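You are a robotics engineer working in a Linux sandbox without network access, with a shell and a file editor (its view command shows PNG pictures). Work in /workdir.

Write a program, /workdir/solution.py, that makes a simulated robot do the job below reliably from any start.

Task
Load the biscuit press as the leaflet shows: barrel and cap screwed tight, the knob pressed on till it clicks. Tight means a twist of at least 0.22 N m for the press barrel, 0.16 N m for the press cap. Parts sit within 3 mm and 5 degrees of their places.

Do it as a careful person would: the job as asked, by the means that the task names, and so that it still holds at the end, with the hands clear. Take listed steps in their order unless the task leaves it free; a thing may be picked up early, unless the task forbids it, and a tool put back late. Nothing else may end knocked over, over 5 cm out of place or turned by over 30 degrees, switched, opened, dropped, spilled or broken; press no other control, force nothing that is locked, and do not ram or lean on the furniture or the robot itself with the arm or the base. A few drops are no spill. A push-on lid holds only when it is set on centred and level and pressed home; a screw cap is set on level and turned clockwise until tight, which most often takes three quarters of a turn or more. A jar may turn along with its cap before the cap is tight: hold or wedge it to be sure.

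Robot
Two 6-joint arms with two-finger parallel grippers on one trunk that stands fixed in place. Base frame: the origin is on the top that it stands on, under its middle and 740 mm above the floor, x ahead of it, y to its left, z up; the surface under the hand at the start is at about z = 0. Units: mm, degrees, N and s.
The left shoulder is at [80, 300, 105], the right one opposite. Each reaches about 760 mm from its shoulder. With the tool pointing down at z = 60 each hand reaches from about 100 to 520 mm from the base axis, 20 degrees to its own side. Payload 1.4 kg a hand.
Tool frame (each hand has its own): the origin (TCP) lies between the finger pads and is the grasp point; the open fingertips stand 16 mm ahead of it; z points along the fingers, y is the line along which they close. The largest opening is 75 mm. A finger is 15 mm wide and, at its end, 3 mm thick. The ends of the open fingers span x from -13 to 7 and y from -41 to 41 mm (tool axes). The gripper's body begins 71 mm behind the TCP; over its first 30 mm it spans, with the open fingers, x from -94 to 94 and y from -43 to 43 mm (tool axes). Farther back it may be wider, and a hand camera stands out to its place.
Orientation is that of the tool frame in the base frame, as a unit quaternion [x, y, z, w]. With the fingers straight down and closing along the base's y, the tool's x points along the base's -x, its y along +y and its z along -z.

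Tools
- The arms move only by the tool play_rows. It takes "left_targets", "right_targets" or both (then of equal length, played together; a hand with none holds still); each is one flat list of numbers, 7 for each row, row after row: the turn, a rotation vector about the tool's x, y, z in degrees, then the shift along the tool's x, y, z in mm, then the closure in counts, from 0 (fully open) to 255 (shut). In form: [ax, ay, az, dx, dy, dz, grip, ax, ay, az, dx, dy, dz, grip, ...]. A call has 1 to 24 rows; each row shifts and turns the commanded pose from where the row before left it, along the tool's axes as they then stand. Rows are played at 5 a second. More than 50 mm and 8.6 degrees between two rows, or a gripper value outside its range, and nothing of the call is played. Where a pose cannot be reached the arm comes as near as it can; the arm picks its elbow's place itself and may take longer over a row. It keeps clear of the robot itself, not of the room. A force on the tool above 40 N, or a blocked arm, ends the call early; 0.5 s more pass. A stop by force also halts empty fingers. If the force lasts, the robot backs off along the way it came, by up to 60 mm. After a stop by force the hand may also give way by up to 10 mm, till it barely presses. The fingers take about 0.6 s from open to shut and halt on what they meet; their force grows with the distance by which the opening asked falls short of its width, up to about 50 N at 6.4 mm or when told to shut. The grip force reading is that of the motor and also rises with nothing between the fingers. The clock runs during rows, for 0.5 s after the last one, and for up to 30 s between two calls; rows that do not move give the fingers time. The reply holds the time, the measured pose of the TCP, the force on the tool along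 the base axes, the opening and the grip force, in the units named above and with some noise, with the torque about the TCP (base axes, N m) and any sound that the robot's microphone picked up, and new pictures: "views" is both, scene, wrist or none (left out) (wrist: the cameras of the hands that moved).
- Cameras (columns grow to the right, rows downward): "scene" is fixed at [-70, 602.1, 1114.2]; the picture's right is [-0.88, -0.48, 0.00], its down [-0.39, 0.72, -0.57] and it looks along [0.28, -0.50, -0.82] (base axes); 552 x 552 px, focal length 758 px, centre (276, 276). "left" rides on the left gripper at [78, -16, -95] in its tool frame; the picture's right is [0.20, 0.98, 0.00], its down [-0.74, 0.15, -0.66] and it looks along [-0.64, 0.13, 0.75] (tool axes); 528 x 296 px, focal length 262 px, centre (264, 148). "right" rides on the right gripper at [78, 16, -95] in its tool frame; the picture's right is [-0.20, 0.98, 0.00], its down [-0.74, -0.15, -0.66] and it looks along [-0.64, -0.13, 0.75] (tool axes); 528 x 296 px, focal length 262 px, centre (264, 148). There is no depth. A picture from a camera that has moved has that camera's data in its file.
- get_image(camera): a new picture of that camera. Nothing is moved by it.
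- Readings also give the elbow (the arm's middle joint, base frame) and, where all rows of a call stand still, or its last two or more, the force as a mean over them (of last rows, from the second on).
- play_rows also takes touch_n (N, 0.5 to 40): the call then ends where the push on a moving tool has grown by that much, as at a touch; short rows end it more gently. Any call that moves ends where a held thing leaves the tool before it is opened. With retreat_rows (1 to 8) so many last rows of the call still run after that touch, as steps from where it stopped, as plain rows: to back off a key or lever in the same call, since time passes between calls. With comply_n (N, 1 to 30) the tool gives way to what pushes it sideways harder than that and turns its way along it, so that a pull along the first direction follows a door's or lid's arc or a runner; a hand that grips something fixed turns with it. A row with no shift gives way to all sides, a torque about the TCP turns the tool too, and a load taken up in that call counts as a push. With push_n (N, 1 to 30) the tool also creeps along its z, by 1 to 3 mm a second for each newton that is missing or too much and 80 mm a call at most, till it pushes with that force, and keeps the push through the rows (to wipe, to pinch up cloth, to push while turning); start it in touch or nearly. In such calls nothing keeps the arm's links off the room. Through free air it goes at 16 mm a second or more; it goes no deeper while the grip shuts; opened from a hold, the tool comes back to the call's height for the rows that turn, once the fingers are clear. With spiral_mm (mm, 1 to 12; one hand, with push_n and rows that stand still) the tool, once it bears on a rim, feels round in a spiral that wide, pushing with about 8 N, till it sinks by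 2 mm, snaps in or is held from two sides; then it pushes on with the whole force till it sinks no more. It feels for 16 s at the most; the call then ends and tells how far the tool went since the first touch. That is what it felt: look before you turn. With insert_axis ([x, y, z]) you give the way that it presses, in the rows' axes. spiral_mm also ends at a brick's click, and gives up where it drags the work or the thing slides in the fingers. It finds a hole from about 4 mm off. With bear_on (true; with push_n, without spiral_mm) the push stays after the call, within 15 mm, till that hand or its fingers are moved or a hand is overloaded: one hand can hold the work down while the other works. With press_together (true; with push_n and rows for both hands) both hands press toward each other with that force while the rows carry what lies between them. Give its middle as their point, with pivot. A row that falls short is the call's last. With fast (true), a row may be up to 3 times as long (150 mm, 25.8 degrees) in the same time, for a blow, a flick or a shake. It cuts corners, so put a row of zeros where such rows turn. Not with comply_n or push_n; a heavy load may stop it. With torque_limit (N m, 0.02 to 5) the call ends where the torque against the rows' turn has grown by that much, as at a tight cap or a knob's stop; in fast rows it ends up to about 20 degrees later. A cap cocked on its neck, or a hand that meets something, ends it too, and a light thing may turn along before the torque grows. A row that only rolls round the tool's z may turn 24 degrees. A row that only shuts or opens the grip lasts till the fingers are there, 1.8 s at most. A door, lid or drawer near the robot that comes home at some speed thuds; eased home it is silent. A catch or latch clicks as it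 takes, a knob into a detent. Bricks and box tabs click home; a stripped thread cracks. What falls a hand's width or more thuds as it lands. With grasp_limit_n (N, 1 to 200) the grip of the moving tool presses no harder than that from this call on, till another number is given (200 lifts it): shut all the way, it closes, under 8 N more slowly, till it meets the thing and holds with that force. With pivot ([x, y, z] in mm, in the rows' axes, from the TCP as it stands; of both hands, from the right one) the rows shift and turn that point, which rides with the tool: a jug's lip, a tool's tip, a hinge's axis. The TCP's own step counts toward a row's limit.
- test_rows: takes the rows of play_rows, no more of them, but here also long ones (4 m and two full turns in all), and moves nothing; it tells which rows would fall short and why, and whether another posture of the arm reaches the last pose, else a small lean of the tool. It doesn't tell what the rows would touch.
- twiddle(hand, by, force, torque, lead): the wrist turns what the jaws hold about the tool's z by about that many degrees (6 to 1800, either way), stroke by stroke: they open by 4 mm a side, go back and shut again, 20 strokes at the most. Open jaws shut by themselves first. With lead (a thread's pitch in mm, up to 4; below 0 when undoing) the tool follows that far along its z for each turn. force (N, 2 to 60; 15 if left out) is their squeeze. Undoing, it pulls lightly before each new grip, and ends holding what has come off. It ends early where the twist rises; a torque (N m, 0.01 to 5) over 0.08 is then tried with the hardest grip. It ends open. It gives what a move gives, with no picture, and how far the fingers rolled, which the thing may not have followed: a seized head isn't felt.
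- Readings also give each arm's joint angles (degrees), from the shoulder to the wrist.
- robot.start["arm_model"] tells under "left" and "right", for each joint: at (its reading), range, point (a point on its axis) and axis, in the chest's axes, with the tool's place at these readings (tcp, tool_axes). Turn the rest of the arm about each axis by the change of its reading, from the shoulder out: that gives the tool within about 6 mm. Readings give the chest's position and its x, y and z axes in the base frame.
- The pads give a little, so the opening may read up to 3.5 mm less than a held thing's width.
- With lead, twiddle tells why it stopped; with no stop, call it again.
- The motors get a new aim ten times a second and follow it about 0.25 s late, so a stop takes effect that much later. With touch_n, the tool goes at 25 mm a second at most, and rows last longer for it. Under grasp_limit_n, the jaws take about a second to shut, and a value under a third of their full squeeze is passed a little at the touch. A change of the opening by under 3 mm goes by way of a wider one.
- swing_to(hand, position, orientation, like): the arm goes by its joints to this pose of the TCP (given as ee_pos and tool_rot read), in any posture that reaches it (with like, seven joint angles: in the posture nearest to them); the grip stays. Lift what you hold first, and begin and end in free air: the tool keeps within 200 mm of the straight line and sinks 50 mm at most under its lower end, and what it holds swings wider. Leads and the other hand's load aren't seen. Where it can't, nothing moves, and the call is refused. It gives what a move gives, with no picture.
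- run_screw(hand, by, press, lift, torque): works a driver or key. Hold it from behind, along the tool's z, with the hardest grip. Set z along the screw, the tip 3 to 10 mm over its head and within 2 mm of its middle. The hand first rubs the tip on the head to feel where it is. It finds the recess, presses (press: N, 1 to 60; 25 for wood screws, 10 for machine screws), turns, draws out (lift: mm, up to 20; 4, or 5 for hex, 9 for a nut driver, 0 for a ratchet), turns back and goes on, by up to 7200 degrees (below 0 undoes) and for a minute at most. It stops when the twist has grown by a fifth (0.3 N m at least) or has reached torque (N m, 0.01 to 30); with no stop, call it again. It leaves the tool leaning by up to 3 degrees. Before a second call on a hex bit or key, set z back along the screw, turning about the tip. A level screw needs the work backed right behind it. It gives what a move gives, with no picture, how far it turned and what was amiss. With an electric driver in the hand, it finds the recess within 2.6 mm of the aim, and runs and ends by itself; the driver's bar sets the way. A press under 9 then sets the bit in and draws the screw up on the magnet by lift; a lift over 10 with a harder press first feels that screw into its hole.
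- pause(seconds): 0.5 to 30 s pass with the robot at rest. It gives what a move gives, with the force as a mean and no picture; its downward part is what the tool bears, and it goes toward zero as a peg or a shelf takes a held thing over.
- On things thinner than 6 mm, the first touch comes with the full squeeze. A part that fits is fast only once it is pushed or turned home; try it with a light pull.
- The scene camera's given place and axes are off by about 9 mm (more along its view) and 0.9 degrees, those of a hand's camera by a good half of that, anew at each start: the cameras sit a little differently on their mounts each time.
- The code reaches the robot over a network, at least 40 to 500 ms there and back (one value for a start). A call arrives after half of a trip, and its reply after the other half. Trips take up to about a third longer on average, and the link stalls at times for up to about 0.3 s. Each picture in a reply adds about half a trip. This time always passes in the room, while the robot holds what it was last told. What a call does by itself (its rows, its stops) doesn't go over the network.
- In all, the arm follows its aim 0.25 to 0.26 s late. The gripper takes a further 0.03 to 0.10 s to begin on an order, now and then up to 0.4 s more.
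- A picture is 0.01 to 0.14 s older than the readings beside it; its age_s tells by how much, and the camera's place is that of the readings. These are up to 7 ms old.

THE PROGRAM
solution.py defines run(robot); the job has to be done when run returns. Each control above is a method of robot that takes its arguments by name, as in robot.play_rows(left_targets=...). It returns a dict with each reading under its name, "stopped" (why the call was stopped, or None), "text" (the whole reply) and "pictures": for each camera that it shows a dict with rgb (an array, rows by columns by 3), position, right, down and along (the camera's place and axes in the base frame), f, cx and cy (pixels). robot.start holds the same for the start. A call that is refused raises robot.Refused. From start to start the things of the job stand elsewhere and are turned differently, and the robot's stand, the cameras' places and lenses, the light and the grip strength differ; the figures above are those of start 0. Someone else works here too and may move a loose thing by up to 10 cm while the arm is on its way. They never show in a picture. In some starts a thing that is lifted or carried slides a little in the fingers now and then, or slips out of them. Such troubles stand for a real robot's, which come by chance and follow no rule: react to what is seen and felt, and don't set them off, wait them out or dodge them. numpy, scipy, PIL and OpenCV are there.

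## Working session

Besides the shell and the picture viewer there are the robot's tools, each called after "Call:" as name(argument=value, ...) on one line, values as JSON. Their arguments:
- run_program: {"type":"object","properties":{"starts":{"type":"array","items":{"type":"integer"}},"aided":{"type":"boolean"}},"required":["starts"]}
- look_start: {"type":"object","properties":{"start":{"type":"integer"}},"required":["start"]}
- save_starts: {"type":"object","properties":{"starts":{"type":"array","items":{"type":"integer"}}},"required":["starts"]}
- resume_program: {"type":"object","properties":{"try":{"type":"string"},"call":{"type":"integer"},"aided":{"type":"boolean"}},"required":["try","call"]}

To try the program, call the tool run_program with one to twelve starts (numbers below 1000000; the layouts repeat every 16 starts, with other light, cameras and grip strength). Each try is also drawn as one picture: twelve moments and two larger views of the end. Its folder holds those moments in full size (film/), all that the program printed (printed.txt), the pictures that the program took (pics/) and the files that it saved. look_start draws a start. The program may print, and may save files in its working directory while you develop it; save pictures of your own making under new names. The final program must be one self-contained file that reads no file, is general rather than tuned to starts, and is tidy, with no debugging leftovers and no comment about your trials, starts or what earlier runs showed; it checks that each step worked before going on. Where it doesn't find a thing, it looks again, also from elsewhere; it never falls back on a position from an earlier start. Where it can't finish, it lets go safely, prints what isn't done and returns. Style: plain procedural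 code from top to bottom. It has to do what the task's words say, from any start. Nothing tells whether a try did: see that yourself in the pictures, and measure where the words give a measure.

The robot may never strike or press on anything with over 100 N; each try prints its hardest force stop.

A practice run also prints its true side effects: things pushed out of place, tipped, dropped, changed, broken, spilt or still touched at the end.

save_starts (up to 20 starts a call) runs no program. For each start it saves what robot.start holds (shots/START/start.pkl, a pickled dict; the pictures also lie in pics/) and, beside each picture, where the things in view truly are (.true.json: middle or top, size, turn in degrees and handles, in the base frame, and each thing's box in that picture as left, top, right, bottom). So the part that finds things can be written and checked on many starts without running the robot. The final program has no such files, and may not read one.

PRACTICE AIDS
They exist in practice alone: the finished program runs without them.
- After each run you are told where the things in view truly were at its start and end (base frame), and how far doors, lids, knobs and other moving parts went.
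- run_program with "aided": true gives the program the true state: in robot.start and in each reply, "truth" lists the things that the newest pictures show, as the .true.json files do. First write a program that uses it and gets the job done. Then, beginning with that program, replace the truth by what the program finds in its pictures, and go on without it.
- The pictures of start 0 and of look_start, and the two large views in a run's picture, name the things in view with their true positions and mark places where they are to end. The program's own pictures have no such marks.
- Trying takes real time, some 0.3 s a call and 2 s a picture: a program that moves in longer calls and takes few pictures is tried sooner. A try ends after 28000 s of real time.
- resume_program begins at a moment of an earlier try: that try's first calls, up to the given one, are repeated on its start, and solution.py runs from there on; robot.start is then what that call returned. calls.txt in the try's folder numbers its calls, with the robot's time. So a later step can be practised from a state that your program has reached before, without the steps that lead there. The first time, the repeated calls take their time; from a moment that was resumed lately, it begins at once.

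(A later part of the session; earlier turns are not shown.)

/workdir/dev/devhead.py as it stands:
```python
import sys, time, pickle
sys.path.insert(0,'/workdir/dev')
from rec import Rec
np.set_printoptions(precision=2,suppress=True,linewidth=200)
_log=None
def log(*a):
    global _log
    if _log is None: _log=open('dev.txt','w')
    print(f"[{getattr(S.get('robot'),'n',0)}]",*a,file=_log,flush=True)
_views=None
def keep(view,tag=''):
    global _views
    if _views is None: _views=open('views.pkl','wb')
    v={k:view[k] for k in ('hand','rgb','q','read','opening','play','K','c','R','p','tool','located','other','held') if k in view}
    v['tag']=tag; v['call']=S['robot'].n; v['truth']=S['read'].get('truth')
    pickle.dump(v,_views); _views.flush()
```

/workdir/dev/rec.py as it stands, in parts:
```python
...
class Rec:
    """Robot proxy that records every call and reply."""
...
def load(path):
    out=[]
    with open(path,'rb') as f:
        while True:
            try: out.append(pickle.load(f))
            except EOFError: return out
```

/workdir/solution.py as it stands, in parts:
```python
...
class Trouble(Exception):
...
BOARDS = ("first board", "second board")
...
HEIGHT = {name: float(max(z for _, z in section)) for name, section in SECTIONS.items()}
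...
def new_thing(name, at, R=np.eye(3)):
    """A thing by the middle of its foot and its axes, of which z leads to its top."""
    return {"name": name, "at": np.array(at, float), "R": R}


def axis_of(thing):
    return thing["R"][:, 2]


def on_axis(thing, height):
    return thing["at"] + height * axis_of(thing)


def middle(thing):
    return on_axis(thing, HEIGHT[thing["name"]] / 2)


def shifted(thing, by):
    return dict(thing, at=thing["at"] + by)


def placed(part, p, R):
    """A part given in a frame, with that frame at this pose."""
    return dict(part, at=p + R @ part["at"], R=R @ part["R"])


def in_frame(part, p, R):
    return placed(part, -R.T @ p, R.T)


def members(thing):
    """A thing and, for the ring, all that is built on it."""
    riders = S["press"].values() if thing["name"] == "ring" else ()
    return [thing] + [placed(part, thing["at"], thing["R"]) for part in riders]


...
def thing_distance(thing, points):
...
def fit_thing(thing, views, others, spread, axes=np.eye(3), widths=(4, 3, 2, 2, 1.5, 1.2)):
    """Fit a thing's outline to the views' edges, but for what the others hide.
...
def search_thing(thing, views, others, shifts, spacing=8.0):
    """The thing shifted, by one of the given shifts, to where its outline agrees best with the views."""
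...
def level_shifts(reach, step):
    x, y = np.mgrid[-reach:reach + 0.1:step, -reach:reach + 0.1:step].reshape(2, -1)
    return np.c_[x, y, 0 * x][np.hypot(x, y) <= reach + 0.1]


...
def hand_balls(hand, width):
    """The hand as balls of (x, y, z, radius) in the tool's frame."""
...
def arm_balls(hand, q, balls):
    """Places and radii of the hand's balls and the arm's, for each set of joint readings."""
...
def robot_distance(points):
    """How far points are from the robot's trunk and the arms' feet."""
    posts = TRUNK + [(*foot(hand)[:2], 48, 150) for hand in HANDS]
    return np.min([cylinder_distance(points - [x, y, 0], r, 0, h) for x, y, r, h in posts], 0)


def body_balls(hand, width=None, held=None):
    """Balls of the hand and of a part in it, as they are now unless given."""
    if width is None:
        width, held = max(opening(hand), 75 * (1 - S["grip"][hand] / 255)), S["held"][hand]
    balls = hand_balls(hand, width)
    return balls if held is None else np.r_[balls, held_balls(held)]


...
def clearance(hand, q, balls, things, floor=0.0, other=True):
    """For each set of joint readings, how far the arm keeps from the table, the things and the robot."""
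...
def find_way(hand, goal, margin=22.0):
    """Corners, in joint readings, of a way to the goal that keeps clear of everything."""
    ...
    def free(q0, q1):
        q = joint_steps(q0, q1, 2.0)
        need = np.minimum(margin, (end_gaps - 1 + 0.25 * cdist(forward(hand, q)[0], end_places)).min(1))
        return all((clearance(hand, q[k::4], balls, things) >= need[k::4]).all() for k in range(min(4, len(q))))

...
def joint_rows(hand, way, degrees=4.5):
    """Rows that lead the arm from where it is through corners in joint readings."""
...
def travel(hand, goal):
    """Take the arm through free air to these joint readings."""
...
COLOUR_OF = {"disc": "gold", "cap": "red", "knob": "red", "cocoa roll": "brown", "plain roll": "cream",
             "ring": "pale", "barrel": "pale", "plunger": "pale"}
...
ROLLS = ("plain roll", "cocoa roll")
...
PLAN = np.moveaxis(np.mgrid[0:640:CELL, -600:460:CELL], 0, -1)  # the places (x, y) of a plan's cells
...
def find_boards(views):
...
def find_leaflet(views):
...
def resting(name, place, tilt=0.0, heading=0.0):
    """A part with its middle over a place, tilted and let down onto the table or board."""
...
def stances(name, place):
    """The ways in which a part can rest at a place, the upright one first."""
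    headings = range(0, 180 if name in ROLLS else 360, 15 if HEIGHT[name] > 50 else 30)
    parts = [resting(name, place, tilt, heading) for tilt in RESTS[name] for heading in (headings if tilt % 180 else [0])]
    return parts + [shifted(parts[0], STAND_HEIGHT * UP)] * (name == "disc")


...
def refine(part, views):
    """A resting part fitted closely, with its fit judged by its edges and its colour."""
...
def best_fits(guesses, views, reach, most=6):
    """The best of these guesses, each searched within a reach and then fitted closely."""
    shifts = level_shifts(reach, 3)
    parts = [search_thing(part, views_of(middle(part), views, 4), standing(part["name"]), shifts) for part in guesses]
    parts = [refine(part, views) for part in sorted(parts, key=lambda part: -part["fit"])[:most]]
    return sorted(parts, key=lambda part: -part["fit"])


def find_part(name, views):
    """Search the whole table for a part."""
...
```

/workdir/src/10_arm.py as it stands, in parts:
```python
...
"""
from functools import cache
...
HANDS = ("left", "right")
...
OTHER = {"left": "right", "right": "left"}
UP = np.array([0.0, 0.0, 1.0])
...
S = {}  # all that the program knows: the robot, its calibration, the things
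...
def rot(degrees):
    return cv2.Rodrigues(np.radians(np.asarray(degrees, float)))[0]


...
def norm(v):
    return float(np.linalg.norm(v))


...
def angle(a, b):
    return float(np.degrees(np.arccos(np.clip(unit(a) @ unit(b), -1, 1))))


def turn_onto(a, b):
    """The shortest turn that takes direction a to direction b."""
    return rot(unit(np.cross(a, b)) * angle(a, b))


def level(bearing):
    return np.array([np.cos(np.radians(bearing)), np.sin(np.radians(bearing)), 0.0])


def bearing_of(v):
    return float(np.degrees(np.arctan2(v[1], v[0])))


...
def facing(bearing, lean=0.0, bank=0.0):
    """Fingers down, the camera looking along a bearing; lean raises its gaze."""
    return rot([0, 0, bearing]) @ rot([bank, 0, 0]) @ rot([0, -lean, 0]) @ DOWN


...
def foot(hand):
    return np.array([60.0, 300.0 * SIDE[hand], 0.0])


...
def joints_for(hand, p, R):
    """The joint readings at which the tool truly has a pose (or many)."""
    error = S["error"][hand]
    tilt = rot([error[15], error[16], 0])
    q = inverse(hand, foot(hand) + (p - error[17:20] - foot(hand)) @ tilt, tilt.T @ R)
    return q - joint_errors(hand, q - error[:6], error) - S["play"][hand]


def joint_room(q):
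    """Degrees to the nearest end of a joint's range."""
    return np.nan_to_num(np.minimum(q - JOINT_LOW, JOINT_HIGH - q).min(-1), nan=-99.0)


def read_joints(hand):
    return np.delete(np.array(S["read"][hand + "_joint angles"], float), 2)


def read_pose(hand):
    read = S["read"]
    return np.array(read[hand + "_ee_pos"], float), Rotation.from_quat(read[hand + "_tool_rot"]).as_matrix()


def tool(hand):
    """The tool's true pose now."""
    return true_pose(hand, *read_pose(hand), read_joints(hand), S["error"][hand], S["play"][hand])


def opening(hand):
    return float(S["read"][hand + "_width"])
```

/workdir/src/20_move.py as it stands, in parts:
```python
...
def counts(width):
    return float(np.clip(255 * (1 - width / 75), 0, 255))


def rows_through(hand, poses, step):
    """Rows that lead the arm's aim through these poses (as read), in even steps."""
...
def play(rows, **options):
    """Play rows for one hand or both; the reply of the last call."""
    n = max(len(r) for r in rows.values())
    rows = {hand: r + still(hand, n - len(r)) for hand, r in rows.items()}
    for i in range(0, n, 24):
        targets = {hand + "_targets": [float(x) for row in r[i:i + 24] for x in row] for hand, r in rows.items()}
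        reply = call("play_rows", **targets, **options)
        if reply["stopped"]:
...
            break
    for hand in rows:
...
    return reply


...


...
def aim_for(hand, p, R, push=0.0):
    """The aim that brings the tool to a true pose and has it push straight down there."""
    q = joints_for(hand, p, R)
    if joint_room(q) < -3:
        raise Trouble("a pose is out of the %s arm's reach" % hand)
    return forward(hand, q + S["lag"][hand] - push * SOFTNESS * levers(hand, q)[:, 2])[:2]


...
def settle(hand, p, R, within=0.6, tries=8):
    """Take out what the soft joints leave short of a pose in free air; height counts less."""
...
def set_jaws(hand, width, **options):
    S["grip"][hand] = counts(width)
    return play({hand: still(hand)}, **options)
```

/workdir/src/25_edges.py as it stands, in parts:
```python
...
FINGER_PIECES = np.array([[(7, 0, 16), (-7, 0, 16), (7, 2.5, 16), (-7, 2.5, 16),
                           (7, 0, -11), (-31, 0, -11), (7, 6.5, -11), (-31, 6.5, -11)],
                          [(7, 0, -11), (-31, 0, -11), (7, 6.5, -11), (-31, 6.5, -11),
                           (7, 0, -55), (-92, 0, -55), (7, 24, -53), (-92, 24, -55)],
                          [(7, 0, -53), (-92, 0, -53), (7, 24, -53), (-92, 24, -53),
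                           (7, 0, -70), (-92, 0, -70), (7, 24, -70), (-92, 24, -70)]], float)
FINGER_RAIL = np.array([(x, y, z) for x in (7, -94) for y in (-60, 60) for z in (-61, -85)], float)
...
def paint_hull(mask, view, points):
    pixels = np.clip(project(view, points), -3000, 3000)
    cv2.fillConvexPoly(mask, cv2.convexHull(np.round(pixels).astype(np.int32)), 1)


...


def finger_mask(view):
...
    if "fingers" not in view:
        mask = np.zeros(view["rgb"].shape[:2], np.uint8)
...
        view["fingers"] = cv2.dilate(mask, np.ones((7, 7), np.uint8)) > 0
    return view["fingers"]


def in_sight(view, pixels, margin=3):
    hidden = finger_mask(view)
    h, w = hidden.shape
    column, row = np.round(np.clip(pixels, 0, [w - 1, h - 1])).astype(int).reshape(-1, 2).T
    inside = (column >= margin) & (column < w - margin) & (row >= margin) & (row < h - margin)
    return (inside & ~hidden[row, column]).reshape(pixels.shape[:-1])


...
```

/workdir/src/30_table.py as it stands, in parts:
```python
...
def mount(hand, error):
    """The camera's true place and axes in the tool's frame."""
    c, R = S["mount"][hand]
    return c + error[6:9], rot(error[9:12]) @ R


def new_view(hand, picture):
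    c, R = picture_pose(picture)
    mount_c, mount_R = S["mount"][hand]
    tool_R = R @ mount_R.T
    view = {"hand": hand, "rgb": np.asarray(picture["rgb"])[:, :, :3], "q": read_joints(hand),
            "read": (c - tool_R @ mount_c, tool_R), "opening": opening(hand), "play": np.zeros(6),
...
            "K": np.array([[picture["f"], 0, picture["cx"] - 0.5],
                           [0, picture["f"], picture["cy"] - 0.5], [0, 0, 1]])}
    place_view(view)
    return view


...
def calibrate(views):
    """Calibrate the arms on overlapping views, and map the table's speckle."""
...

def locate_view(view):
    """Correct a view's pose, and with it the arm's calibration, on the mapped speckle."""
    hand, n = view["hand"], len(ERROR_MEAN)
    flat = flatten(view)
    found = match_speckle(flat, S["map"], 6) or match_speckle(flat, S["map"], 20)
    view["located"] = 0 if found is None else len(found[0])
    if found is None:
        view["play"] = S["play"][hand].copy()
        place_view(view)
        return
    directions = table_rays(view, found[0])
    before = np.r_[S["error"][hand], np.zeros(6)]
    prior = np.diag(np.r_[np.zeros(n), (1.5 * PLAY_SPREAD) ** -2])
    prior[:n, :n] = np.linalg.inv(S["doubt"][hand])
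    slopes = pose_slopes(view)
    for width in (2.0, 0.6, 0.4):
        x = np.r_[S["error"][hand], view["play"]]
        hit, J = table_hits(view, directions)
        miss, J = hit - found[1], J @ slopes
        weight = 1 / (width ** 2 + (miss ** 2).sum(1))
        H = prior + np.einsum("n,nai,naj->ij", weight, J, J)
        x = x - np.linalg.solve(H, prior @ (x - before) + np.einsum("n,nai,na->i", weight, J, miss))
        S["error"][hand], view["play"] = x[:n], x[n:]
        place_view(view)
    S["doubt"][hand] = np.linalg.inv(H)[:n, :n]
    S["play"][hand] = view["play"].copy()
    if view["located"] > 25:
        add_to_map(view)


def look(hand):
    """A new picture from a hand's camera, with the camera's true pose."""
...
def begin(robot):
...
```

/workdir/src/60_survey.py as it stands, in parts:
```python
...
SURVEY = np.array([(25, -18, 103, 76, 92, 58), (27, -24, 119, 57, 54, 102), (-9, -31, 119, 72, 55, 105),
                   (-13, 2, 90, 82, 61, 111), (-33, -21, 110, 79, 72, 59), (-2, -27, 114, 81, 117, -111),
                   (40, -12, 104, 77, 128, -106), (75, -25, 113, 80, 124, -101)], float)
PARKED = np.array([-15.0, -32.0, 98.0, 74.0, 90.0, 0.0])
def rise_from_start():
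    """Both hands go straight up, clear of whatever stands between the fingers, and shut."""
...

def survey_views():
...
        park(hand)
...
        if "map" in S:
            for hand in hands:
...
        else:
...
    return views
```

```bash
cd /workdir
python3 - <<'E'
s=open('src/25_edges.py').read()
a=s.index('def finger_mask');b=s.index('def in_sight')
s=s[:a]+'''def finger_pieces(p, R, width):
    pieces = [(piece + [0, width / 2, 0]) * [1, s, 1] for piece in FINGER_PIECES for s in (1, -1)]
    return [p + piece @ R.T for piece in pieces + [FINGER_RAIL]]


def finger_mask(view):
    """Pixels that a hand's own fingers hide from its camera, or the near finger of the other hand."""
    if "fingers" not in view:
        mask = np.zeros(view["rgb"].shape[:2], np.uint8)
        for piece in finger_pieces(view["p"], view["tool"], view["opening"]):
            paint_hull(mask, view, piece)
        p, R, width = view["other"]
        near = np.sign((view["c"] - p) @ R[:, 1])
        for piece in finger_pieces(p, R, width):
            if near * (piece.mean(0) - p) @ R[:, 1] > -1 and ((piece - view["c"]) @ view["R"][:, 2]).min() > 30:
                paint_hull(mask, view, piece)
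        view["fingers"] = cv2.dilate(mask, np.ones((7, 7), np.uint8)) > 0
    return view["fingers"]


'''+s[b:]
open('src/25_edges.py','w').write(s)
s=open('src/30_table.py').read()
s=s.replace('''"opening": opening(hand), "play": np.zeros(6),
''','''"opening": opening(hand), "play": np.zeros(6),
            "other": (*tool(OTHER[hand]), opening(OTHER[hand])),
''')
s=s.replace('''        locate_view(view)
    return view
''','''        locate_view(view)
    view["held"] = [placed(part, *tool(holder)) for holder, part in S["held"].items() if part]
    return view
''')
open('src/30_table.py','w').write(s)
s=open('src/20_move.py').read()
s=s.replace('''        if reply["stopped"]:
            for hand in rows:
                S["aim"][hand] = read_pose(hand)
            break
    return reply
''','''        if reply["stopped"]:
            S["aim"].update({hand: read_pose(hand) for hand in rows})
            break
    for hand in rows:
        check_hold(hand, reply)
    return reply


def check_hold(hand, reply):
    part = S["held"][hand]
    if part and opening(hand) < GRIPS[part["name"]][0] - 6:
        S["held"][hand], S["things"][part["name"]] = None, resting(part["name"], tool(hand)[0])
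        raise Trouble("the %s slipped out of the fingers" % part["name"])
''')
open('src/20_move.py','w').write(s)
E
cat > src/65_plan.py <<'E'


# --------------------------------------------------------- planning a grasp

ORDER = ("ring", "disc", "barrel", "plain roll", "cocoa roll", "plunger", "cap", "knob")
# How a part is gripped: its width there, the force, and points on its axis as (height, how far ahead of the TCP).
GRIPS = {
    "ring": (60, 35, ((23, 8), (25, 11))),
    "disc": (50, 20, ((1, 12), (1, 15))),
    "barrel": (52, 35, ((95, 4), (78, 4))),
    "plain roll": (42, 12, ((23, 8), (24, 11))),
    "cocoa roll": (42, 12, ((23, 8), (24, 11))),
    "plunger": (12, 35, ((90, 6), (78, 6), (80, 11))),
    "cap": (60, 35, ((12, 8), (12, 11))),
    "knob": (38, 35, ((17, 8), (15, 11), (19, 11))),
}
# Heights of a part's foot over the table: where it enters the press, where it is let go, and its place.
SEATS = {
    "disc": (34, 34, 16),
    "barrel": (30, 24, 18),
    "plain roll": (128, 119, 18),
    "cocoa roll": (128, 119, 48),
    "plunger": (128, 78, 78),
    "cap": (183, 118, 112),
    "knob": (183, 169, 169),
}
HOVER = 16.0  # over the entry, for a last look
BACK = 45.0  # from a grasp, along the fingers
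LEANS = range(-140, 141, 10)
SPINS = np.array([rot([0, 0, bearing]) for bearing in range(0, 360, 15)])


def jaw_gap(name):
    return min(GRIPS[name][0] + 22.0, 75.0)


def with_axis(part, axis):
    """The part turned about its middle to this axis, with its y level."""
    R = rot([0, 0, bearing_of(axis)]) @ rot([0, angle(axis, UP), 0])
    return dict(part, R=R, at=middle(part) - HEIGHT[part["name"]] / 2 * R[:, 2])


def grasps(name):
    """The ways to hold a part, each as the part in the tool's frame, with a cost."""
    return [dict(new_thing(name, depth * UP - height * R[:, 2], R), cost=max(depth - GRIPS[name][2][0][1], 0) / 2)
            for height, depth in GRIPS[name][2] for R in (facing(0, lean).T for lean in LEANS)]


def tool_poses(held, part):
    """The tool's poses, all round the part's axis, at which the held part lies where the given one does."""
    R = with_axis(part, axis_of(part))["R"] @ SPINS @ with_axis(held, axis_of(held))["R"].T
    return part["at"] - R @ held["at"], R


def pose_costs(hand, held, part):
    """What it costs to take up or set down a held part here, for each of tool_poses.

    The hand rises with the part as far as its "lift" says, and backs off without it.
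    """
    name, (p, R) = part["name"], tool_poses(held, part)
    lift = part.get("lift", 35) * UP
    places = [p, p - BACK * R[:, :, 2], p + lift / 2, p + lift]
    q = joints_for(hand, np.array(places), np.array([R] * 4))
    room, gap = joint_room(q).min(0), np.full(len(p), -99.0)
    fit = (room > 5) & (np.abs(R[:, 2, 1]) < 0.3)
    if fit.any():
        balls = hand_balls(hand, jaw_gap(name))
        gaps = clearance(hand, q[:, fit].reshape(-1, 6), balls, standing(name), other=False).reshape(4, -1)
        gap[fit] = np.minimum(gaps.min(0), (thing_distance(held, balls[:, :3]) - balls[:, 3]).min())
    lean = np.degrees(np.arccos(np.clip(-R[:, 2, 2], -1, 1)))
    cost = (lean / 35) ** 2 + np.maximum(20 - room, 0) / 8 + np.maximum(8 - gap, 0) / 3 + 10 * np.abs(R[:, 2, 1])
    cost += 2 * np.maximum(R[:, 2, 0], 0) + (np.nan_to_num(q[0, :, 5]) / 110) ** 2 + part.get("cost", 0)
    return np.where(gap > (-0.8 if name == "disc" else 1.0), cost, np.inf)


def moves_to(part, goals):
    """For each goal that one grasp can take a part to, the cheapest way; the best first."""
    ends, takes, moves = [dict(part, cost=0)], [], []
    if part["name"] in ROLLS and angle(axis_of(part), UP) > 45:
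        ends.append(with_axis(ends[0], -axis_of(part)))
    for hand, held, end in product(HANDS, grasps(part["name"]), ends):
        costs, (p, R) = pose_costs(hand, held, end) + held["cost"], tool_poses(held, end)
        k = np.argmin(costs)
        takes.append({"cost": costs[k], "hand": hand, "held": held, "part": end, "p": p[k], "R": R[k]})
    for goal in goals:
        best = {"cost": np.inf}
        for take in sorted(takes, key=by_cost):
            if take["cost"] < best["cost"]:
                cost = take["cost"] + pose_costs(take["hand"], take["held"], goal).min()
                best = min(best, dict(take, cost=cost, goal=goal), key=by_cost)
        moves += [best] * bool(best["cost"] < np.inf)
    return sorted(moves, key=by_cost)


def by_cost(option):
    return option["cost"]


def seat(name, stage):
    """A part at the press: 0 entering, 1 being let go, 2 in its place."""
    at = [*S["things"]["ring"]["at"][:2], SEATS[name][stage]]
    return dict(new_thing(name, at), lift=SEATS[name][0] + HOVER - at[2], in_press=True)


def table_goals(name, tilts, most):
    """Ways to set a part down on the bare table, far from everything; for the ring, in good reach of both arms."""
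    places = PLAN[25:100:2, 65:236:2].reshape(-1, 2)
    gaps = [thing_distance(thing, np.c_[places, np.full(len(places), z)]) + 30 * (thing["name"] in BOARDS)
            for thing in standing(name) for z in (10, 150)]
    room = np.min(gaps + [robot_distance(np.c_[places, np.full(len(places), 10)]) - 30], 0)
    near, far = np.sort([np.linalg.norm(places - foot(hand)[:2], axis=1) for hand in HANDS], 0)
    cost = np.maximum(125 - room, 0) ** 2 / 900 + np.maximum(np.abs(near - 275) - 15, 0) / (15 if name == "ring" else 40)
    cost += np.maximum(far - 385, 0) / (30 if name == "ring" else 400)
    spots = []
    for k in np.argsort(cost):
        if len(spots) < most and room[k] > 70 and all(norm(places[k] - places[j]) > 60 for j in spots):
            spots.append(k)
    return [dict(resting(name, places[k], tilt, heading), cost=cost[k])
            for k in spots for tilt in tilts for heading in (range(0, 360, 45) if tilt % 180 else [0])]


def next_move(part):
    """The move that brings a part to its place, or else nearer to standing upright within good reach."""
    name, tilt = part["name"], angle(axis_of(part), UP)
    moves = moves_to(part, table_goals(name, [0], 4) if name == "ring" else [seat(name, 1)])
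    if not moves or moves[0]["cost"] > 9 and name != "ring":
        upright = moves_to(part, table_goals(name, [0], 5))
        moves += [dict(move, cost=move["cost"] + 6) for move in upright[:1]]
    if not moves and tilt > 110:
        for move in moves_to(part, table_goals(name, [95], 4))[:8]:
            onward = moves_to(move["goal"], table_goals(name, [0], 2) if name == "ring" else [seat(name, 1)])
            moves.append(dict(move, cost=move["cost"] + (onward[0]["cost"] if onward else 20)))
    if not moves:
        moves = moves_to(part, table_goals(name, [tilt], 3))
    if not moves:
        raise Trouble("there is no way to grasp the %s" % name)
    return min(moves, key=by_cost)
E
cat > src/70_look.py <<'E'


# ------------------------------------------------------------- close looks

GAZES = np.array([facing(bearing, lean) for bearing in range(0, 360, 15) for lean in (-15, 0, 15, 30)] * 3)
RANGES = np.repeat([180.0, 230.0, 290.0], len(GAZES) // 3)
FOUND = 0.3  # the fit at which a part is taken as found
STILL_THERE = 0.15  # the fit at which it is taken to be where it was


def viewpoints(hand, place, name, earlier):
    """Joint readings from which a hand's camera sees a place, and what each costs."""
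    mount_c, mount_R = mount(hand, S["error"][hand])
    gaze = GAZES @ mount_R[:, 2]
    q = joints_for(hand, place - RANGES[:, None] * gaze - GAZES @ mount_c, GAZES)
    cost = RANGES / 60 + ((np.degrees(np.arccos(-gaze[:, 2])) - 45) / 20) ** 2
    cost += np.nan_to_num(np.linalg.norm(q - read_joints(hand), axis=1)) / 100
    for view in earlier:
        turn = np.radians(bearing_of(place - view["c"])) - np.arctan2(gaze[:, 1], gaze[:, 0])
        cost += 5 * np.cos(turn) ** 2 + np.cos(turn)
    line = place - gaze[:, None] * np.arange(25, 180, 10)[:, None]
    for thing in standing(name, *BOARDS):
        cost += np.clip(20 - thing_distance(thing, line).min(1), 0, 20) / 4
    busy = S["held"][OTHER[hand]] is not None
    if busy:
        points, radii = arm_balls(OTHER[hand], read_joints(OTHER[hand])[None], body_balls(OTHER[hand], 40))
        apart = (cdist(line[:, 3:].reshape(-1, 3), points[0]) - radii).reshape(len(line), -1).min(1)
        cost += np.clip(25 - apart, 0, 25) / 5
    fit = joint_room(q) > 8
    if fit.any():
        fit[fit] = clearance(hand, q[fit], hand_balls(hand, 75), standing(), other=busy) > 25
    return q[fit], cost[fit]


def look_at(place, name, hands, earlier=()):
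    """A picture of a place from close by, from another side than the earlier ones."""
    options = [(cost + 3 * hands.index(hand), hand, q) for hand in hands
               for q, cost in zip(*viewpoints(hand, place, name, earlier))]
    if not options:
        raise Trouble("no camera gets near the %s" % name)
    _, hand, q = min(options, key=lambda option: option[0])
    if not S["held"][OTHER[hand]]:
        park(OTHER[hand])
    S["grip"][hand] = counts(75)
    travel(hand, q)
    return look(hand)


def look_around(place, name):
    """Two close pictures of a place from different sides."""
    hands = sorted((hand for hand in HANDS if not S["held"][hand]), key=lambda hand: norm(place - foot(hand)))
    first = look_at(place, name, hands)
    return [first, look_at(place, name, sorted(hands, key=lambda hand: hand != first["hand"]), [first])]


def park(hand):
    if norm(read_joints(hand) - PARKED) > 10:
        travel(hand, PARKED)


def locate(name):
    """Look closely at a part where it was last seen; if it is not there, search nearby and then everywhere."""
    places, seen = [middle(S["things"].pop(name))] if name in S["things"] else [], []
    for search in ("known place", "nearby", "whole table", "whole table"):
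        if search == "whole table":
            seen = seen + survey_views()
        if search != "known place" and seen:
            places = distinct(find_part(name, seen))
        for place in places[:3]:
            views = look_around(place, name)
            part = best_fits(stances(name, place), views, 18)[0]
            if part["fit"] > FOUND:
                S["things"][name] = part
                return part
            seen += views
    raise Trouble("the %s is nowhere to be seen" % name)


def distinct(parts):
    places = []
    for part in parts:
        if part["fit"] > STILL_THERE and all(norm(middle(part) - place) > 30 for place in places):
            places.append(middle(part))
    return places


def see_again(part, views):
    """A resting part fitted to new views of its place."""
    part = refine(search_thing(part, views, standing(part["name"]), level_shifts(3, 1)), views)
    if part["fit"] < STILL_THERE:
        raise Trouble("the %s is not where it was" % part["name"])
    return part


def see_held(hand, views):
    """Measure how the held part lies between the fingers, where it may have slid or turned."""
    p, R = tool(hand)
    held, others = S["held"][hand], standing()
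    guesses = [search_thing(placed(held, p, R @ rot([0, turn, 0])), views, others,
                            level_shifts(9, 1.5)[:, [0, 2, 1]] @ R.T) for turn in range(-24, 25, 4)]
    spread = [3, 0.4, 3, 0.5, 6, 0.5]
    same, slid = (fit_thing(part, views, others, spread, R, (3, 2, 2, 1.5, 1.2))
                  for part in (placed(held, p, R), max(guesses, key=lambda part: part["fit"])))
    part = slid if slid["fit"] > same["fit"] + 0.04 else same
    S["held"][hand] = in_frame(part, p, R)
    for view in views:
        view["held"] = [part]


def see_press(views):
    """Measure anew where the press stands, and the plunger in it."""
    ring = S["things"]["ring"] = see_again(S["things"]["ring"], views)
    if "plunger" in S["press"] and "cap" not in S["press"]:
        plunger = fit_thing(placed(S["press"]["plunger"], ring["at"], ring["R"]), views, standing("plunger"),
                            [1, 1, 0.5, 0.5, 0.5, 0.1], widths=(3, 2, 1.5, 1.2))
        S["press"]["plunger"] = in_frame(plunger, ring["at"], ring["R"])


def seated_error(name, height, views):
    """How far a part at the press is from this height and from upright, as a share of what is allowed."""
    expected = new_thing(name, [*S["things"]["ring"]["at"][:2], height])
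    others = standing(name)
    part = search_thing(expected, views, others, np.arange(-8, 8.1)[:, None] * UP)
    part = fit_thing(part, views, others, [1.5, 1.5, 3, 2, 2, 0.1], widths=(3, 2, 1.5, 1.2))
    if part["fit"] < STILL_THERE:
        return np.inf
    return max(abs(part["at"][2] - height) / 2.5, angle(axis_of(part), UP) / 4)
E
cat > src/75_handle.py <<'E'


# ------------------------------------------------- taking up and setting down

def take(move_plan):
    """Grasp a part, looking at it on the way in, and lift it."""
    hand, part, p, R = (move_plan[key] for key in ("hand", "part", "p", "R"))
    name = part["name"]
    width, force, _ = GRIPS[name]
    park(OTHER[hand])
    S["grip"][hand] = counts(jaw_gap(name))
    travel(hand, joints_for(hand, p - BACK * R[:, 2], R))
    for back in (20, 0):
        seen = see_again(part, [look(hand)])
        p, part = p + middle(seen) - middle(part), seen
        if move(hand, p - back * R[:, 2], R, 8)["stopped"] or norm(tool(hand)[0] - p) > back + 5:
            raise Trouble("the fingers met something on the way to the %s" % name)
    settle(hand, p, R, 0.9, 4)
    part = see_again(part, [look(hand)])
    if name == "disc" and move_plan["held"]["cost"]:
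        move(hand, p, R, push=2.5)
    set_jaws(hand, 0, grasp_limit_n=force)
    if abs(opening(hand) - width + 1) > 3.5:
        raise Trouble("the fingers did not close on the %s" % name)
    held = in_frame(part, *tool(hand))
    S["held"][hand] = shifted(held, -move_plan["held"]["at"] * 0 - middle(held) * [0, 1, 0])
    move(hand, p + 35 * UP, R, 12)
    see_held(hand, [look(hand)])


def pose_for(hand, goal, R, height):
    """The tool's pose, turned least from R, that holds its part like the goal, with its foot at this height."""
    held = S["held"][hand]
    R = turn_onto(R @ axis_of(held), axis_of(goal)) @ R
    return np.r_[goal["at"][:2], height] - R @ held["at"], R


def bring(hand, goal):
    """Carry the held part over its goal; the tool's orientation there."""
    costs = pose_costs(hand, S["held"][hand], goal)
    if costs.min() == np.inf:
        raise Trouble("the %s cannot be put down as it is held" % goal["name"])
    R = tool_poses(S["held"][hand], goal)[1][np.argmin(costs)]
    park(OTHER[hand])
    travel(hand, joints_for(hand, *pose_for(hand, goal, R, goal["at"][2] + goal.get("lift", 25))))
    return R


def let_go(hand):
    """Open the fingers where they are, without a push, and back off."""
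    p, R = tool(hand)
    name, S["held"][hand] = S["held"][hand]["name"], None
    move(hand, p, R)
    set_jaws(hand, jaw_gap(name))
    move(hand, p - BACK * R[:, 2], R, 12)


def set_down(hand, goal):
    R = bring(hand, goal)
    see_held(hand, [look(hand)])
    for height in (8, 1, -2):
        move(hand, *pose_for(hand, goal, R, goal["at"][2] + height), 6)
    S["things"][goal["name"]] = {key: goal[key] for key in ("name", "at", "R")}
    let_go(hand)


# -------------------------------------------------------- building the press

def lower(hand, goal, R, height):
    """Lower the held part to a height; if it bears on a rim, feel round for the way in."""
    p, R = pose_for(hand, goal, R, height)
    move(hand, p, R, 4)
    for radius, start in product((2.0, 3.5, 5.0), (0, 180)):
        short = tool(hand)[0][2] - p[2]
        if short < 3.5:
            return
        poses = [aim_for(hand, p + (short - 3.5) * UP + radius * level(start + turn), R) for turn in range(0, 181, 20)]
        play({hand: rows_through(hand, poses + [aim_for(hand, p + (short - 4) * UP + radius * level(start + 180), R)], 4)})
        if tool(hand)[0][2] - p[2] < short - 2:
            move(hand, p, R, 4)
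    if tool(hand)[0][2] - p[2] > 3.5:
        raise Trouble("the %s does not go in" % goal["name"])


def line_up(hand, name, R, height, on_rod=False):
    """Hold the part at a height over the press's mouth, or its rod, as both cameras see them."""
    for _ in range(2):
        views = [look(camera) for camera in HANDS]
        see_held(hand, views)
        see_press(views)
        goal = seat(name, 1)
        if on_rod:
            ring = S["things"]["ring"]
            goal["at"] = on_axis(placed(S["press"]["plunger"], ring["at"], ring["R"]), HEIGHT["plunger"])
        p, R = pose_for(hand, goal, R, height)
        far = norm((p - tool(hand)[0])[:2])
        move(hand, p, R, 6)
        settle(hand, p, R)
        if far < 2.5:
            break
    return goal, R


def press_home(hand, goal, R):
    """Press the knob onto the rod, harder and harder, till it clicks."""
    p, R = pose_for(hand, goal, R, SEATS["knob"][0] - 5)
    reply = move(hand, p, R, 3)
    for push in (4, 8, 12, 16, 20, 25, 30, 35):
        if "click" in reply["text"]:
            return
        p[2] = tool(hand)[0][2]
        reply = move(hand, p, R, 3, push)
    if "click" not in reply["text"]:
        raise Trouble("the knob does not click")


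def insert(hand, name):
    """Put the held part into or onto the press, while the other hand's camera watches."""
    entry, release, _ = SEATS[name]
    R = bring(hand, seat(name, 1))
    look_at(np.r_[seat(name, 0)["at"][:2], min(entry, 150)], "ring", [OTHER[hand]], [look(hand)])
    goal, R = line_up(hand, name, R, entry + 4, name in ("cap", "knob"))
    if name == "knob":
        press_home(hand, goal, R)
    elif name == "cap":
        lower(hand, goal, R, entry - 26)
        lower(hand, goal, R, SEATS["plunger"][0] + 10)
        goal, R = line_up(hand, name, R, SEATS["plunger"][0] + 5)
        lower(hand, goal, R, release)
    else:
        lower(hand, goal, R, max(entry - 9, release))
        lower(hand, goal, R, release)
    S["things"].pop(name)
    S["press"][name] = new_thing(name, SEATS[name][1 if name in TIGHT else 2] * UP)
    let_go(hand)


def is_seated(name, stage, views=()):
    """Whether a part sits at the press as it should, by the given views or else by two new ones."""
    for fresh in (False, True):
        if fresh:
            views = look_around(seat(name, stage)["at"] + 10 * UP, "ring")
        if views:
            see_press(views)
            if seated_error(name, SEATS[name][stage], views) < 1:
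                return True
    return False
E
cat > src/80_screw.py <<'E'


# ----------------------------------------------------------------- screwing

# The twist (N m) at which turning ends, well over what is asked, and the push (N) that keeps the ring from turning along.
TIGHT = {"barrel": (0.33, 27.0), "cap": (0.26, 23.0)}
RUN_IN = 540.0  # degrees that are turned with a light push


def stroke_range(name):
    """The hand, its lean and the bearings, first and last, through which it can turn a part of the press."""
    height, depth = GRIPS[name][2][0]
    best = (0,)
    for hand, lean in product(HANDS, (0, 10, 20, 30)):
        bearings = bearing_of(S["things"]["ring"]["at"] - foot(hand)) + np.arange(100, -101, -4)
        R = np.array([facing(bearing, lean) for bearing in bearings])
        fit = np.ones(len(R), bool)
        for stage in (1, 2):
            q = joints_for(hand, on_axis(seat(name, stage), height) - depth * R[:, :, 2], R)
            fit &= joint_room(q) > 8
            if fit.any():
                fit[fit] = clearance(hand, q[fit], hand_balls(hand, 75), standing(name), other=False) > 3
        for run in np.split(np.arange(len(R)), np.flatnonzero(~fit)):
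            run = run[fit[run]]
            if len(run) > 8 and len(run) - lean > best[0] - 40:
                best = (len(run) - lean + 40, hand, lean, bearings[run[0]], bearings[run[-1]])
    if len(best) == 1:
        raise Trouble("no hand can turn the %s where the press stands" % name)
    return best[1:]


def turn_pose(name, grip_point, lean, bearing):
    R = facing(bearing, lean)
    return grip_point - GRIPS[name][2][0][1] * R[:, 2], R


def swing(hand, name, grip_point, lean, start, end, push=0.0, pace=7.5, **options):
    """Turn the hand about the press's axis; the bearing that it gets to, and whether a twist stopped it."""
    bearings = np.linspace(start, end, int(abs(end - start) / pace) + 2)
    poses = [aim_for(hand, *turn_pose(name, grip_point, lean, bearing), push) for bearing in bearings]
    play({hand: rows_through(hand, poses[:1], 5)})
    reply = play({hand: rows_through(hand, poses[1:], 40)}, **options)
    R, mean = tool(hand)[1], (start + end) / 2
    reached = mean + (bearing_of(np.cross(R[:, 1], UP)) - mean + 180) % 360 - 180
    return reached, "torque" in (reply["stopped"] or "")


def tighten(name):
    """Screw a part down stroke by stroke, pushing the press onto the table so that its ring stays put."""
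    twist, push = TIGHT[name]
    hand, lean, first, last = stroke_range(name)
    grip_point, bearing = on_axis(seat(name, 1), GRIPS[name][2][0][0]), (first + last) / 2
    grip_point[2] += S["press"][name]["at"][2] - SEATS[name][1]
    park(OTHER[hand])
    S["grip"][hand] = counts(75)
    travel(hand, joints_for(hand, *turn_pose(name, grip_point + 38 * UP, lean + 10, bearing)))
    see_press([look(hand)])
    grip_point[:2] = S["things"]["ring"]["at"][:2]
    move(hand, *turn_pose(name, grip_point, lean, bearing), 8)
    turned, stops = 0.0, 0
    while stops < 2:
        if turned > 1500:
            raise Trouble("the %s does not get tight" % name)
        swing(hand, name, grip_point, lean, bearing, first)
        settle(hand, *turn_pose(name, grip_point, lean, first), 0.8)
        set_jaws(hand, 0, grasp_limit_n=200)
        if abs(opening(hand) - GRIPS[name][0] + 1) > 3.5:
            raise Trouble("the fingers did not close on the %s" % name)
        bearing, stopped = first, True
        while stopped and stops < 2 and bearing > last + 15:
            start, hard = bearing, turned > RUN_IN or stops > 0
            bearing, stopped = swing(hand, name, grip_point, lean, start, last, push if hard else 9.0, torque_limit=twist)
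            turned += start - bearing
            stops = stops * (start - bearing < 15) + 1 if stopped else 0
        if stops == 2:
            bearing, _ = swing(hand, name, grip_point, lean, bearing, bearing - 12, push, 3.0)
        move(hand, *turn_pose(name, grip_point, lean, bearing), 5)
        set_jaws(hand, 75)
        grip_point[2] = SEATS[name][1] - min(turned / 120, 6) + GRIPS[name][2][0][0]
    S["press"][name] = new_thing(name, SEATS[name][2] * UP)
    swing(hand, name, grip_point, lean, bearing, (first + last) / 2)
    move(hand, *turn_pose(name, grip_point + 38 * UP, lean + 10, (first + last) / 2), 12)
    if not is_seated(name, 2):
        raise Trouble("the %s is tight but not down" % name)
E
cat > src/90_run.py <<'E'


# ------------------------------------------------------------ the whole job

def survey():
    """Calibrate the arms on a first look over the table, and find all things."""
    rise_from_start()
    views = survey_views()
    calibrate(views)
    find_boards(views)
    find_leaflet(views)
    for name in COLOUR_OF:
        parts = find_part(name, views)
        if parts and parts[0]["fit"] > 0.25:
            S["things"][name] = parts[0]


def holder(name):
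    return next((hand for hand, part in S["held"].items() if part and part["name"] == name), None)


def put_in_place(name):
    """Bring a part to its place, by way of the table if it has to be grasped anew."""
    for _ in range(4):
        hand = holder(name)
        if hand is None:
            move_plan = next_move(locate(name))
            hand, goal = move_plan["hand"], move_plan["goal"]
            take(move_plan)
        else:
            goal = goal_for_held(hand)
        if goal.get("in_press"):
            insert(hand, name)
            if is_seated(name, 1 if name in TIGHT else 2, [look(camera) for camera in HANDS]):
                return
            S["things"][name] = seat(name, 1)
            del S["press"][name]
            raise Trouble("the %s does not sit right" % name)
        set_down(hand, goal)
        if name == "ring" and angle(axis_of(locate(name)), UP) < 5:
            return
    raise Trouble("the %s does not get to its place" % name)


def goal_for_held(hand):
    """Where a part that is already in the hand can go: its place if possible, else the table."""
    held = S["held"][hand]
    goals = table_goals(held["name"], [0], 4) + [dict(goal, cost=10) for goal in table_goals(held["name"], [90], 3)]
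    if held["name"] != "ring" and S["mishaps"] % 3:
        locate("ring")
        goals.append(dict(seat(held["name"], 1), cost=-20))
    return min(goals, key=lambda goal: pose_costs(hand, held, goal).min())


def back_off():
    """After a mishap, take the hands out of touch with everything."""
    for hand in HANDS:
        p, R = tool(hand)
        if S["held"][hand] is None and S["grip"][hand] == 255 and opening(hand) > 3:
            move(hand, p, R)
            set_jaws(hand, min(opening(hand) + 20, 75))
        if clearance(hand, read_joints(hand), body_balls(hand), standing(), other=False)[0] < 15:
            way = UP if S["held"][hand] else -R[:, 2]
            for far in (45, 25, 10):
                if joint_room(joints_for(hand, p + far * way, R)) > 0:
                    move(hand, p + far * way, R, 10)
                    break


def keep_trying(step, name):
    for S["mishaps"] in range(7):
        try:
            if S["mishaps"]:
                back_off()
            return step(name)
        except Trouble as trouble:
            print("Trying again, for", trouble)
    raise Trouble("the %s could not be fitted" % name)


def run(robot):
    begin(robot)
    done = []
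    try:
        survey()
        for name in ORDER:
            keep_trying(put_in_place, name)
            if name in TIGHT:
                keep_trying(tighten, name)
            done.append(name)
        print("The press is loaded.")
    except Trouble as trouble:
        print("Given up, for %s. Not done: %s." % (trouble, ", ".join(ORDER[len(done):])))
        back_off()
    for hand in HANDS:
        park(hand)
E
sed -i 's/^from functools import cache/from functools import cache\nfrom itertools import product/' src/10_arm.py
sed -i 's/shifted(held, -move_plan\["held"\]\["at"\] \* 0 - middle(held) \* \[0, 1, 0\])/shifted(held, -middle(held) * [0, 1, 0])/' src/75_handle.py
python3 - <<'E'
s=open('/workdir/src/60_survey.py').read()
a=s.index('def survey_views')
s=s[:a]+'''def survey_views():
    """Pictures of the whole table, from the hands that are free."""
    hands, views = [hand for hand in HANDS if not S["held"][hand]], []
    for hand in HANDS if "map" in S else ():
        park(hand)
    S["grip"].update(dict.fromkeys(hands, counts(0)))
    for k in range(len(SURVEY)):
        goals = {hand: SURVEY[k if hand == "left" else -1 - k] for hand in hands}
        if "map" in S:
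            for hand in hands:
                if find_way(hand, goals[hand]):
                    travel(hand, goals[hand])
        else:
            play({hand: joint_rows(hand, [goals[hand]]) for hand in hands})
        views += [look(hand) for hand in hands]
    play({hand: joint_rows(hand, [PARKED]) for hand in hands})
    return views
'''
open('/workdir/src/60_survey.py','w').write(s)
E
cat > dev/trace.py <<'E'
# ---- development tracing: wraps the program's functions, logs to dev.txt
import functools,traceback
def desc(t): return f"{t['name']} {t['at'].round(1)} tilt {angle(axis_of(t),UP):.1f}@{bearing_of(axis_of(t)):.0f} fit {t.get('fit',0):.2f}"
def _wrap(name,before=None,after=None):
    f=globals()[name]
    def g(*a,**k):
        if before: before(*a,**k)
        r=f(*a,**k)
        if after: after(r,*a,**k)
        return r
    globals()[name]=g
def _seen(v,hand):
    S['nv']=S.get('nv',-1)+1;v['i']=S['nv'];keep(v)
def _ids(V): return [f"{v['i']}{v['hand'][0]}"+('!' if v.get('located',99)<20 else '') for v in V]
def _called(r,name,**k):
    ex=[l for l in r.get('text','').split('\n') if l.strip() and not l.startswith(('left_','right_','chest','time_s','left joints','right joints'))]
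    if ex: log('   robot:',' / '.join(ex)[:200])
def _held(hand): 
    h=S['held'][hand];return f"held {h['at'].round(1)} lean {np.degrees(np.arctan2(-axis_of(h)[0],-axis_of(h)[2])):.1f} y{np.degrees(axis_of(h)[1]):.1f} fit {h.get('fit',0):.2f}"
def _st(hand):
    o=f"F {np.array(S['read'][hand+'_wrist_force'])} Tz {S['read'][hand+'_ft_torque'][2]} w {opening(hand)}"
    if S['held'][hand] and 'ring' in S['things']: o+=f" foot {(placed(S['held'][hand],*tool(hand))['at']-S['things']['ring']['at']*[1,1,0]).round(1)}"
    return o
def _save(tag):
    pickle.dump({k:v for k,v in S.items() if k not in('robot',)},open(f"S_{S['robot'].n}.pkl",'wb'));log('=====',tag,f"t={S['read']['time_s']:.0f} real={time.time()-T0:.0f}")
T0=time.time()
_wrap('look',after=_seen)
_wrap('call',after=_called)
_wrap('survey',after=lambda r:[log(' ',desc(t)) for t in S['things'].values()])
_wrap('best_fits',after=lambda r,g,V,*a:'map' in S and len(V)!=16 and r and log('  best_fits',_ids(V)[:4],desc(r[0]),'| next',[(round(angle(axis_of(c),UP)),round(c['fit'],2)) for c in r[1:] if angle(axis_of(c),axis_of(r[0]))>18 or norm(middle(c)-middle(r[0]))>10][:2]))
_wrap('next_move',after=lambda m,part:log('  move',m['hand'],f"cost {m['cost']:.1f} lean {np.degrees(np.arctan2(-axis_of(m['held'])[0],-axis_of(m['held'])[2])):.0f} world {angle(m['R'][:,2],-UP):.0f}",'to','press' if m['goal'].get('in_press') else desc(m['goal'])))
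_wrap('see_again',after=lambda r,part,V:log('   again',_ids(V),r['name'],f"fit {r['fit']:.2f} d",(middle(r)-middle(part)).round(1)))
_wrap('see_held',after=lambda r,hand,V:log('   in hand',_ids(V),_held(hand)))
_wrap('lower',after=lambda r,hand,g,R,h:log('   lowered',h,_st(hand)))
_wrap('line_up',after=lambda r,hand,*a:log('   lined up',_st(hand),'goal',(r[0]['at']-S['things']['ring']['at']).round(1)))
_wrap('press_home',after=lambda r,hand,*a:log('   pressed',_st(hand)))
_wrap('seated_error',after=lambda r,name,h,V:log('   seated',_ids(V),name,f'{r:.2f}',desc(S['last_fit']),'ring',S['things']['ring']['at'].round(1)))
_wrap('fit_thing',after=lambda r,*a,**k:S.update(last_fit=r))
_wrap('swing',after=lambda r,hand,name,g,lean,a,b,push=0,*x,**k:push and log(f'   swing {hand} lean {lean} push {push} turned {a-r[0]:.0f} of {a-b:.0f} stop {r[1]} z {tool(hand)[0][2]:.1f}',_st(hand)))
_wrap('put_in_place',before=lambda name:_save('put '+name))
_wrap('tighten',before=lambda name:_save('tighten '+name))
_Trouble=Trouble
class Trouble(_Trouble):
    def __init__(s,m): super().__init__(m);log('TROUBLE',m,'<',' '.join(f.name for f in traceback.extract_stack()[-2:3:-1] if f.name!='g'),'fit %.2f'%S.get('last_fit',{}).get('fit',0))
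_run=run
def run(robot):
    _run(Rec(robot));log('END',f"t={S['read']['time_s']:.0f} real={time.time()-T0:.0f}")
def resume(robot,path):
    S.clear();S.update(pickle.load(open(path,'rb')));S['robot']=Rec(robot);S['read'].update({k:v for k,v in robot.start.items() if k!='pictures'});S['nv']=-1
E
cd dev; sed -i "s/'p','tool','located')/'p','tool','located','other','held')/" devhead.py; python3 build.py trace.py; python3 -m pyflakes ../solution.py 2>/dev/null | head; python3 -c "import ast;ast.parse(open('../solution.py').read())"
```

```text
(no output)
```

Call:
run_program(starts=[33], aided=true)

```text
start 33: the program ran to its end; ended at 290 s after 129 calls; force stops 0; side effects: press disc is still touched; picture: runs/019_start33/film.png
truly, at the start (base frame, mm): press foot ring middle [221.0, -108.0, 15.0], turned 98.0 degrees; star disc middle [231.0, 102.0, 31.0], turned -91.0 degrees; plain dough roll middle [224.0, 4.0, 15.0], turned -71.0 degrees; cocoa dough roll middle [288.0, 207.0, 15.0], turned -81.0 degrees; press plunger middle [366.0, -337.0, 53.0], turned -108.0 degrees; press barrel middle [316.0, -129.0, 55.0], turned -5.0 degrees; press cap middle [373.0, -27.0, 12.0], turned 8.0 degrees; plunger knob middle [396.0, -130.0, 13.0], turned 65.0 degrees; press parts board middle [305.0, -240.0, 9.0], turned -90.0 degrees; apple juice pipette middle [330.0, 430.0, 37.0], turned -90.0 degrees; grape juice pipette middle [286.0, 429.0, 37.0], turned -90.0 degrees; pipette rack middle [265.0, 430.0, 15.0], turned -90.0 degrees; grape juice pipette middle [242.0, 431.0, 37.0], turned -90.0 degrees; dough board middle [299.0, 101.0, 15.0], turned -91.0 degrees; apple juice pipette middle [198.0, 429.0, 37.0], turned -90.0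 degrees; biscuit press leaflet middle [563.0, -44.0, 133.0], turned -90.0 degrees
truly, at the end (base frame, mm): press foot ring middle [158.0, -74.0, 15.0], turned 91.0 degrees; star disc middle [260.0, 347.0, 255.0], turned -35.0 degrees; plain dough roll middle [224.0, 4.0, 15.0], turned -71.0 degrees; cocoa dough roll middle [288.0, 207.0, 15.0], turned -81.0 degrees; press plunger middle [366.0, -337.0, 53.0], turned -108.0 degrees; press barrel middle [316.0, -129.0, 55.0], turned -5.0 degrees; press cap middle [373.0, -27.0, 12.0], turned 8.0 degrees; plunger knob middle [396.0, -130.0, 13.0], turned 65.0 degrees; grape juice pipette middle [242.0, 431.0, 37.0], turned -90.0 degrees; grape juice pipette middle [286.0, 429.0, 37.0], turned -90.0 degrees; apple juice pipette middle [198.0, 429.0, 37.0], turned -90.0 degrees; apple juice pipette middle [330.0, 430.0, 37.0], turned -90.0 degrees; pipette rack middle [265.0, 430.0, 15.0], turned -90.0 degrees; press parts board middle [305.0, -240.0, 9.0], turned -90.0 degrees; four cup tin middle [265.0, 575.0, 14.0], turned -90.0 degrees; dough board middle [299.0, 101.0, 15.0], turned -91.0 degrees
Trying again, for no camera gets near the ring
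Trying again, for no camera gets near the ring
Trying again, for no camera gets near the ring
Trying again, for the disc cannot be put down as it is held
Trying again, for no camera gets near the ring
Trying again, for no camera gets near the ring
Trying again, for the disc cannot be put down as it is held
Given up, for the disc could not be fitted. Not done: disc, barrel, plain roll, cocoa roll, plunger, cap, knob.
```

```bash
cd /workdir; cut -c1-220 runs/019*/dev.txt | sed -e 's/  */ /g' | tail -n +12 | grep -v -e 'again \[.[0-9]*[lr].\] ' | head -150
```

```text
[30] ===== put ring t=48 real=69
[34] best_fits ['16r', '17r'] ring [ 221. -107.9 0.2] tilt 0.1@178 fit 0.66 | next [(180, 0.24)]
[34] move right cost 4.2 lean -0 world 0 to ring [156. -76. 0.] tilt 0.0@0 fit 0.00
[45] in hand ['21r'] held [-1.3 -0.3 30.7] lean -0.7 y0.1 fit 0.55
[47] in hand ['22r'] held [-0.8 -0.3 30.2] lean -0.8 y0.0 fit 0.60
[57] best_fits ['23r', '24r'] ring [157.4 -74.7 0.1] tilt 0.2@-72 fit 0.67 | next [(180, 0.23)]
[57] ===== put disc t=114 real=111
[63] best_fits ['25l', '26l'] disc [226.7 102.3 29.8] tilt 0.1@-161 fit 0.61 | next [(0, np.float64(0.3))]
[63] move left cost 0.9 lean 10 world 10 to press
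[72] in hand ['30l'] held [ 0.2 0.3 12. ] lean 10.6 y-0.1 fit 0.41
[74] TROUBLE no camera gets near the ring < look_at insert put_in_place keep_trying run fit 0.41
[74] ===== put disc t=147 real=132
[74] TROUBLE no camera gets near the ring < look_at look_around locate goal_for_held put_in_place keep_trying run fit 0.41
[74] ===== put disc t=147 real=132
[93] best_fits ['32r', '33r', '34r', '35r'] ring [157.4 -74.6 0.2] tilt 0.1@119 fit 0.63 | next [(180, 0.31), (0, 0.3)]
[97] best_fits ['40r', '41r'] ring [157.5 -74.8 0.2] tilt 0.1@-92 fit 0.66 | next [(180, 0.22)]
[101] TROUBLE no camera gets near the ring < look_at insert put_in_place keep_trying run fit 0.22
[101] ===== put disc t=215 real=187
[101] TROUBLE the disc cannot be put down as it is held < bring set_down put_in_place keep_trying run fit 0.22
[101] ===== put disc t=215 real=187
[101] TROUBLE no camera gets near the ring < look_at look_around locate goal_for_held put_in_place keep_trying run fit 0.22
[101] ===== put disc t=215 real=187
[120] best_fits ['43r', '44r', '45r', '46r'] ring [157.4 -74.7 0.2] tilt 0.0@114 fit 0.62 | next [(180, 0.31), (0, 0.3)]
[124] best_fits ['51r', '52r'] ring [157.4 -74.8 0.1] tilt 0.1@-88 fit 0.67 | next [(180, 0.23)]
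[128] TROUBLE no camera gets near the ring < look_at insert put_in_place keep_trying run fit 0.23
[128] ===== put disc t=284 real=243
[128] TROUBLE the disc cannot be put down as it is held < bring set_down put_in_place keep_trying run fit 0.23
[128] TROUBLE the disc could not be fitted < keep_trying run fit 0.23
[129] END t=290 real=247
```

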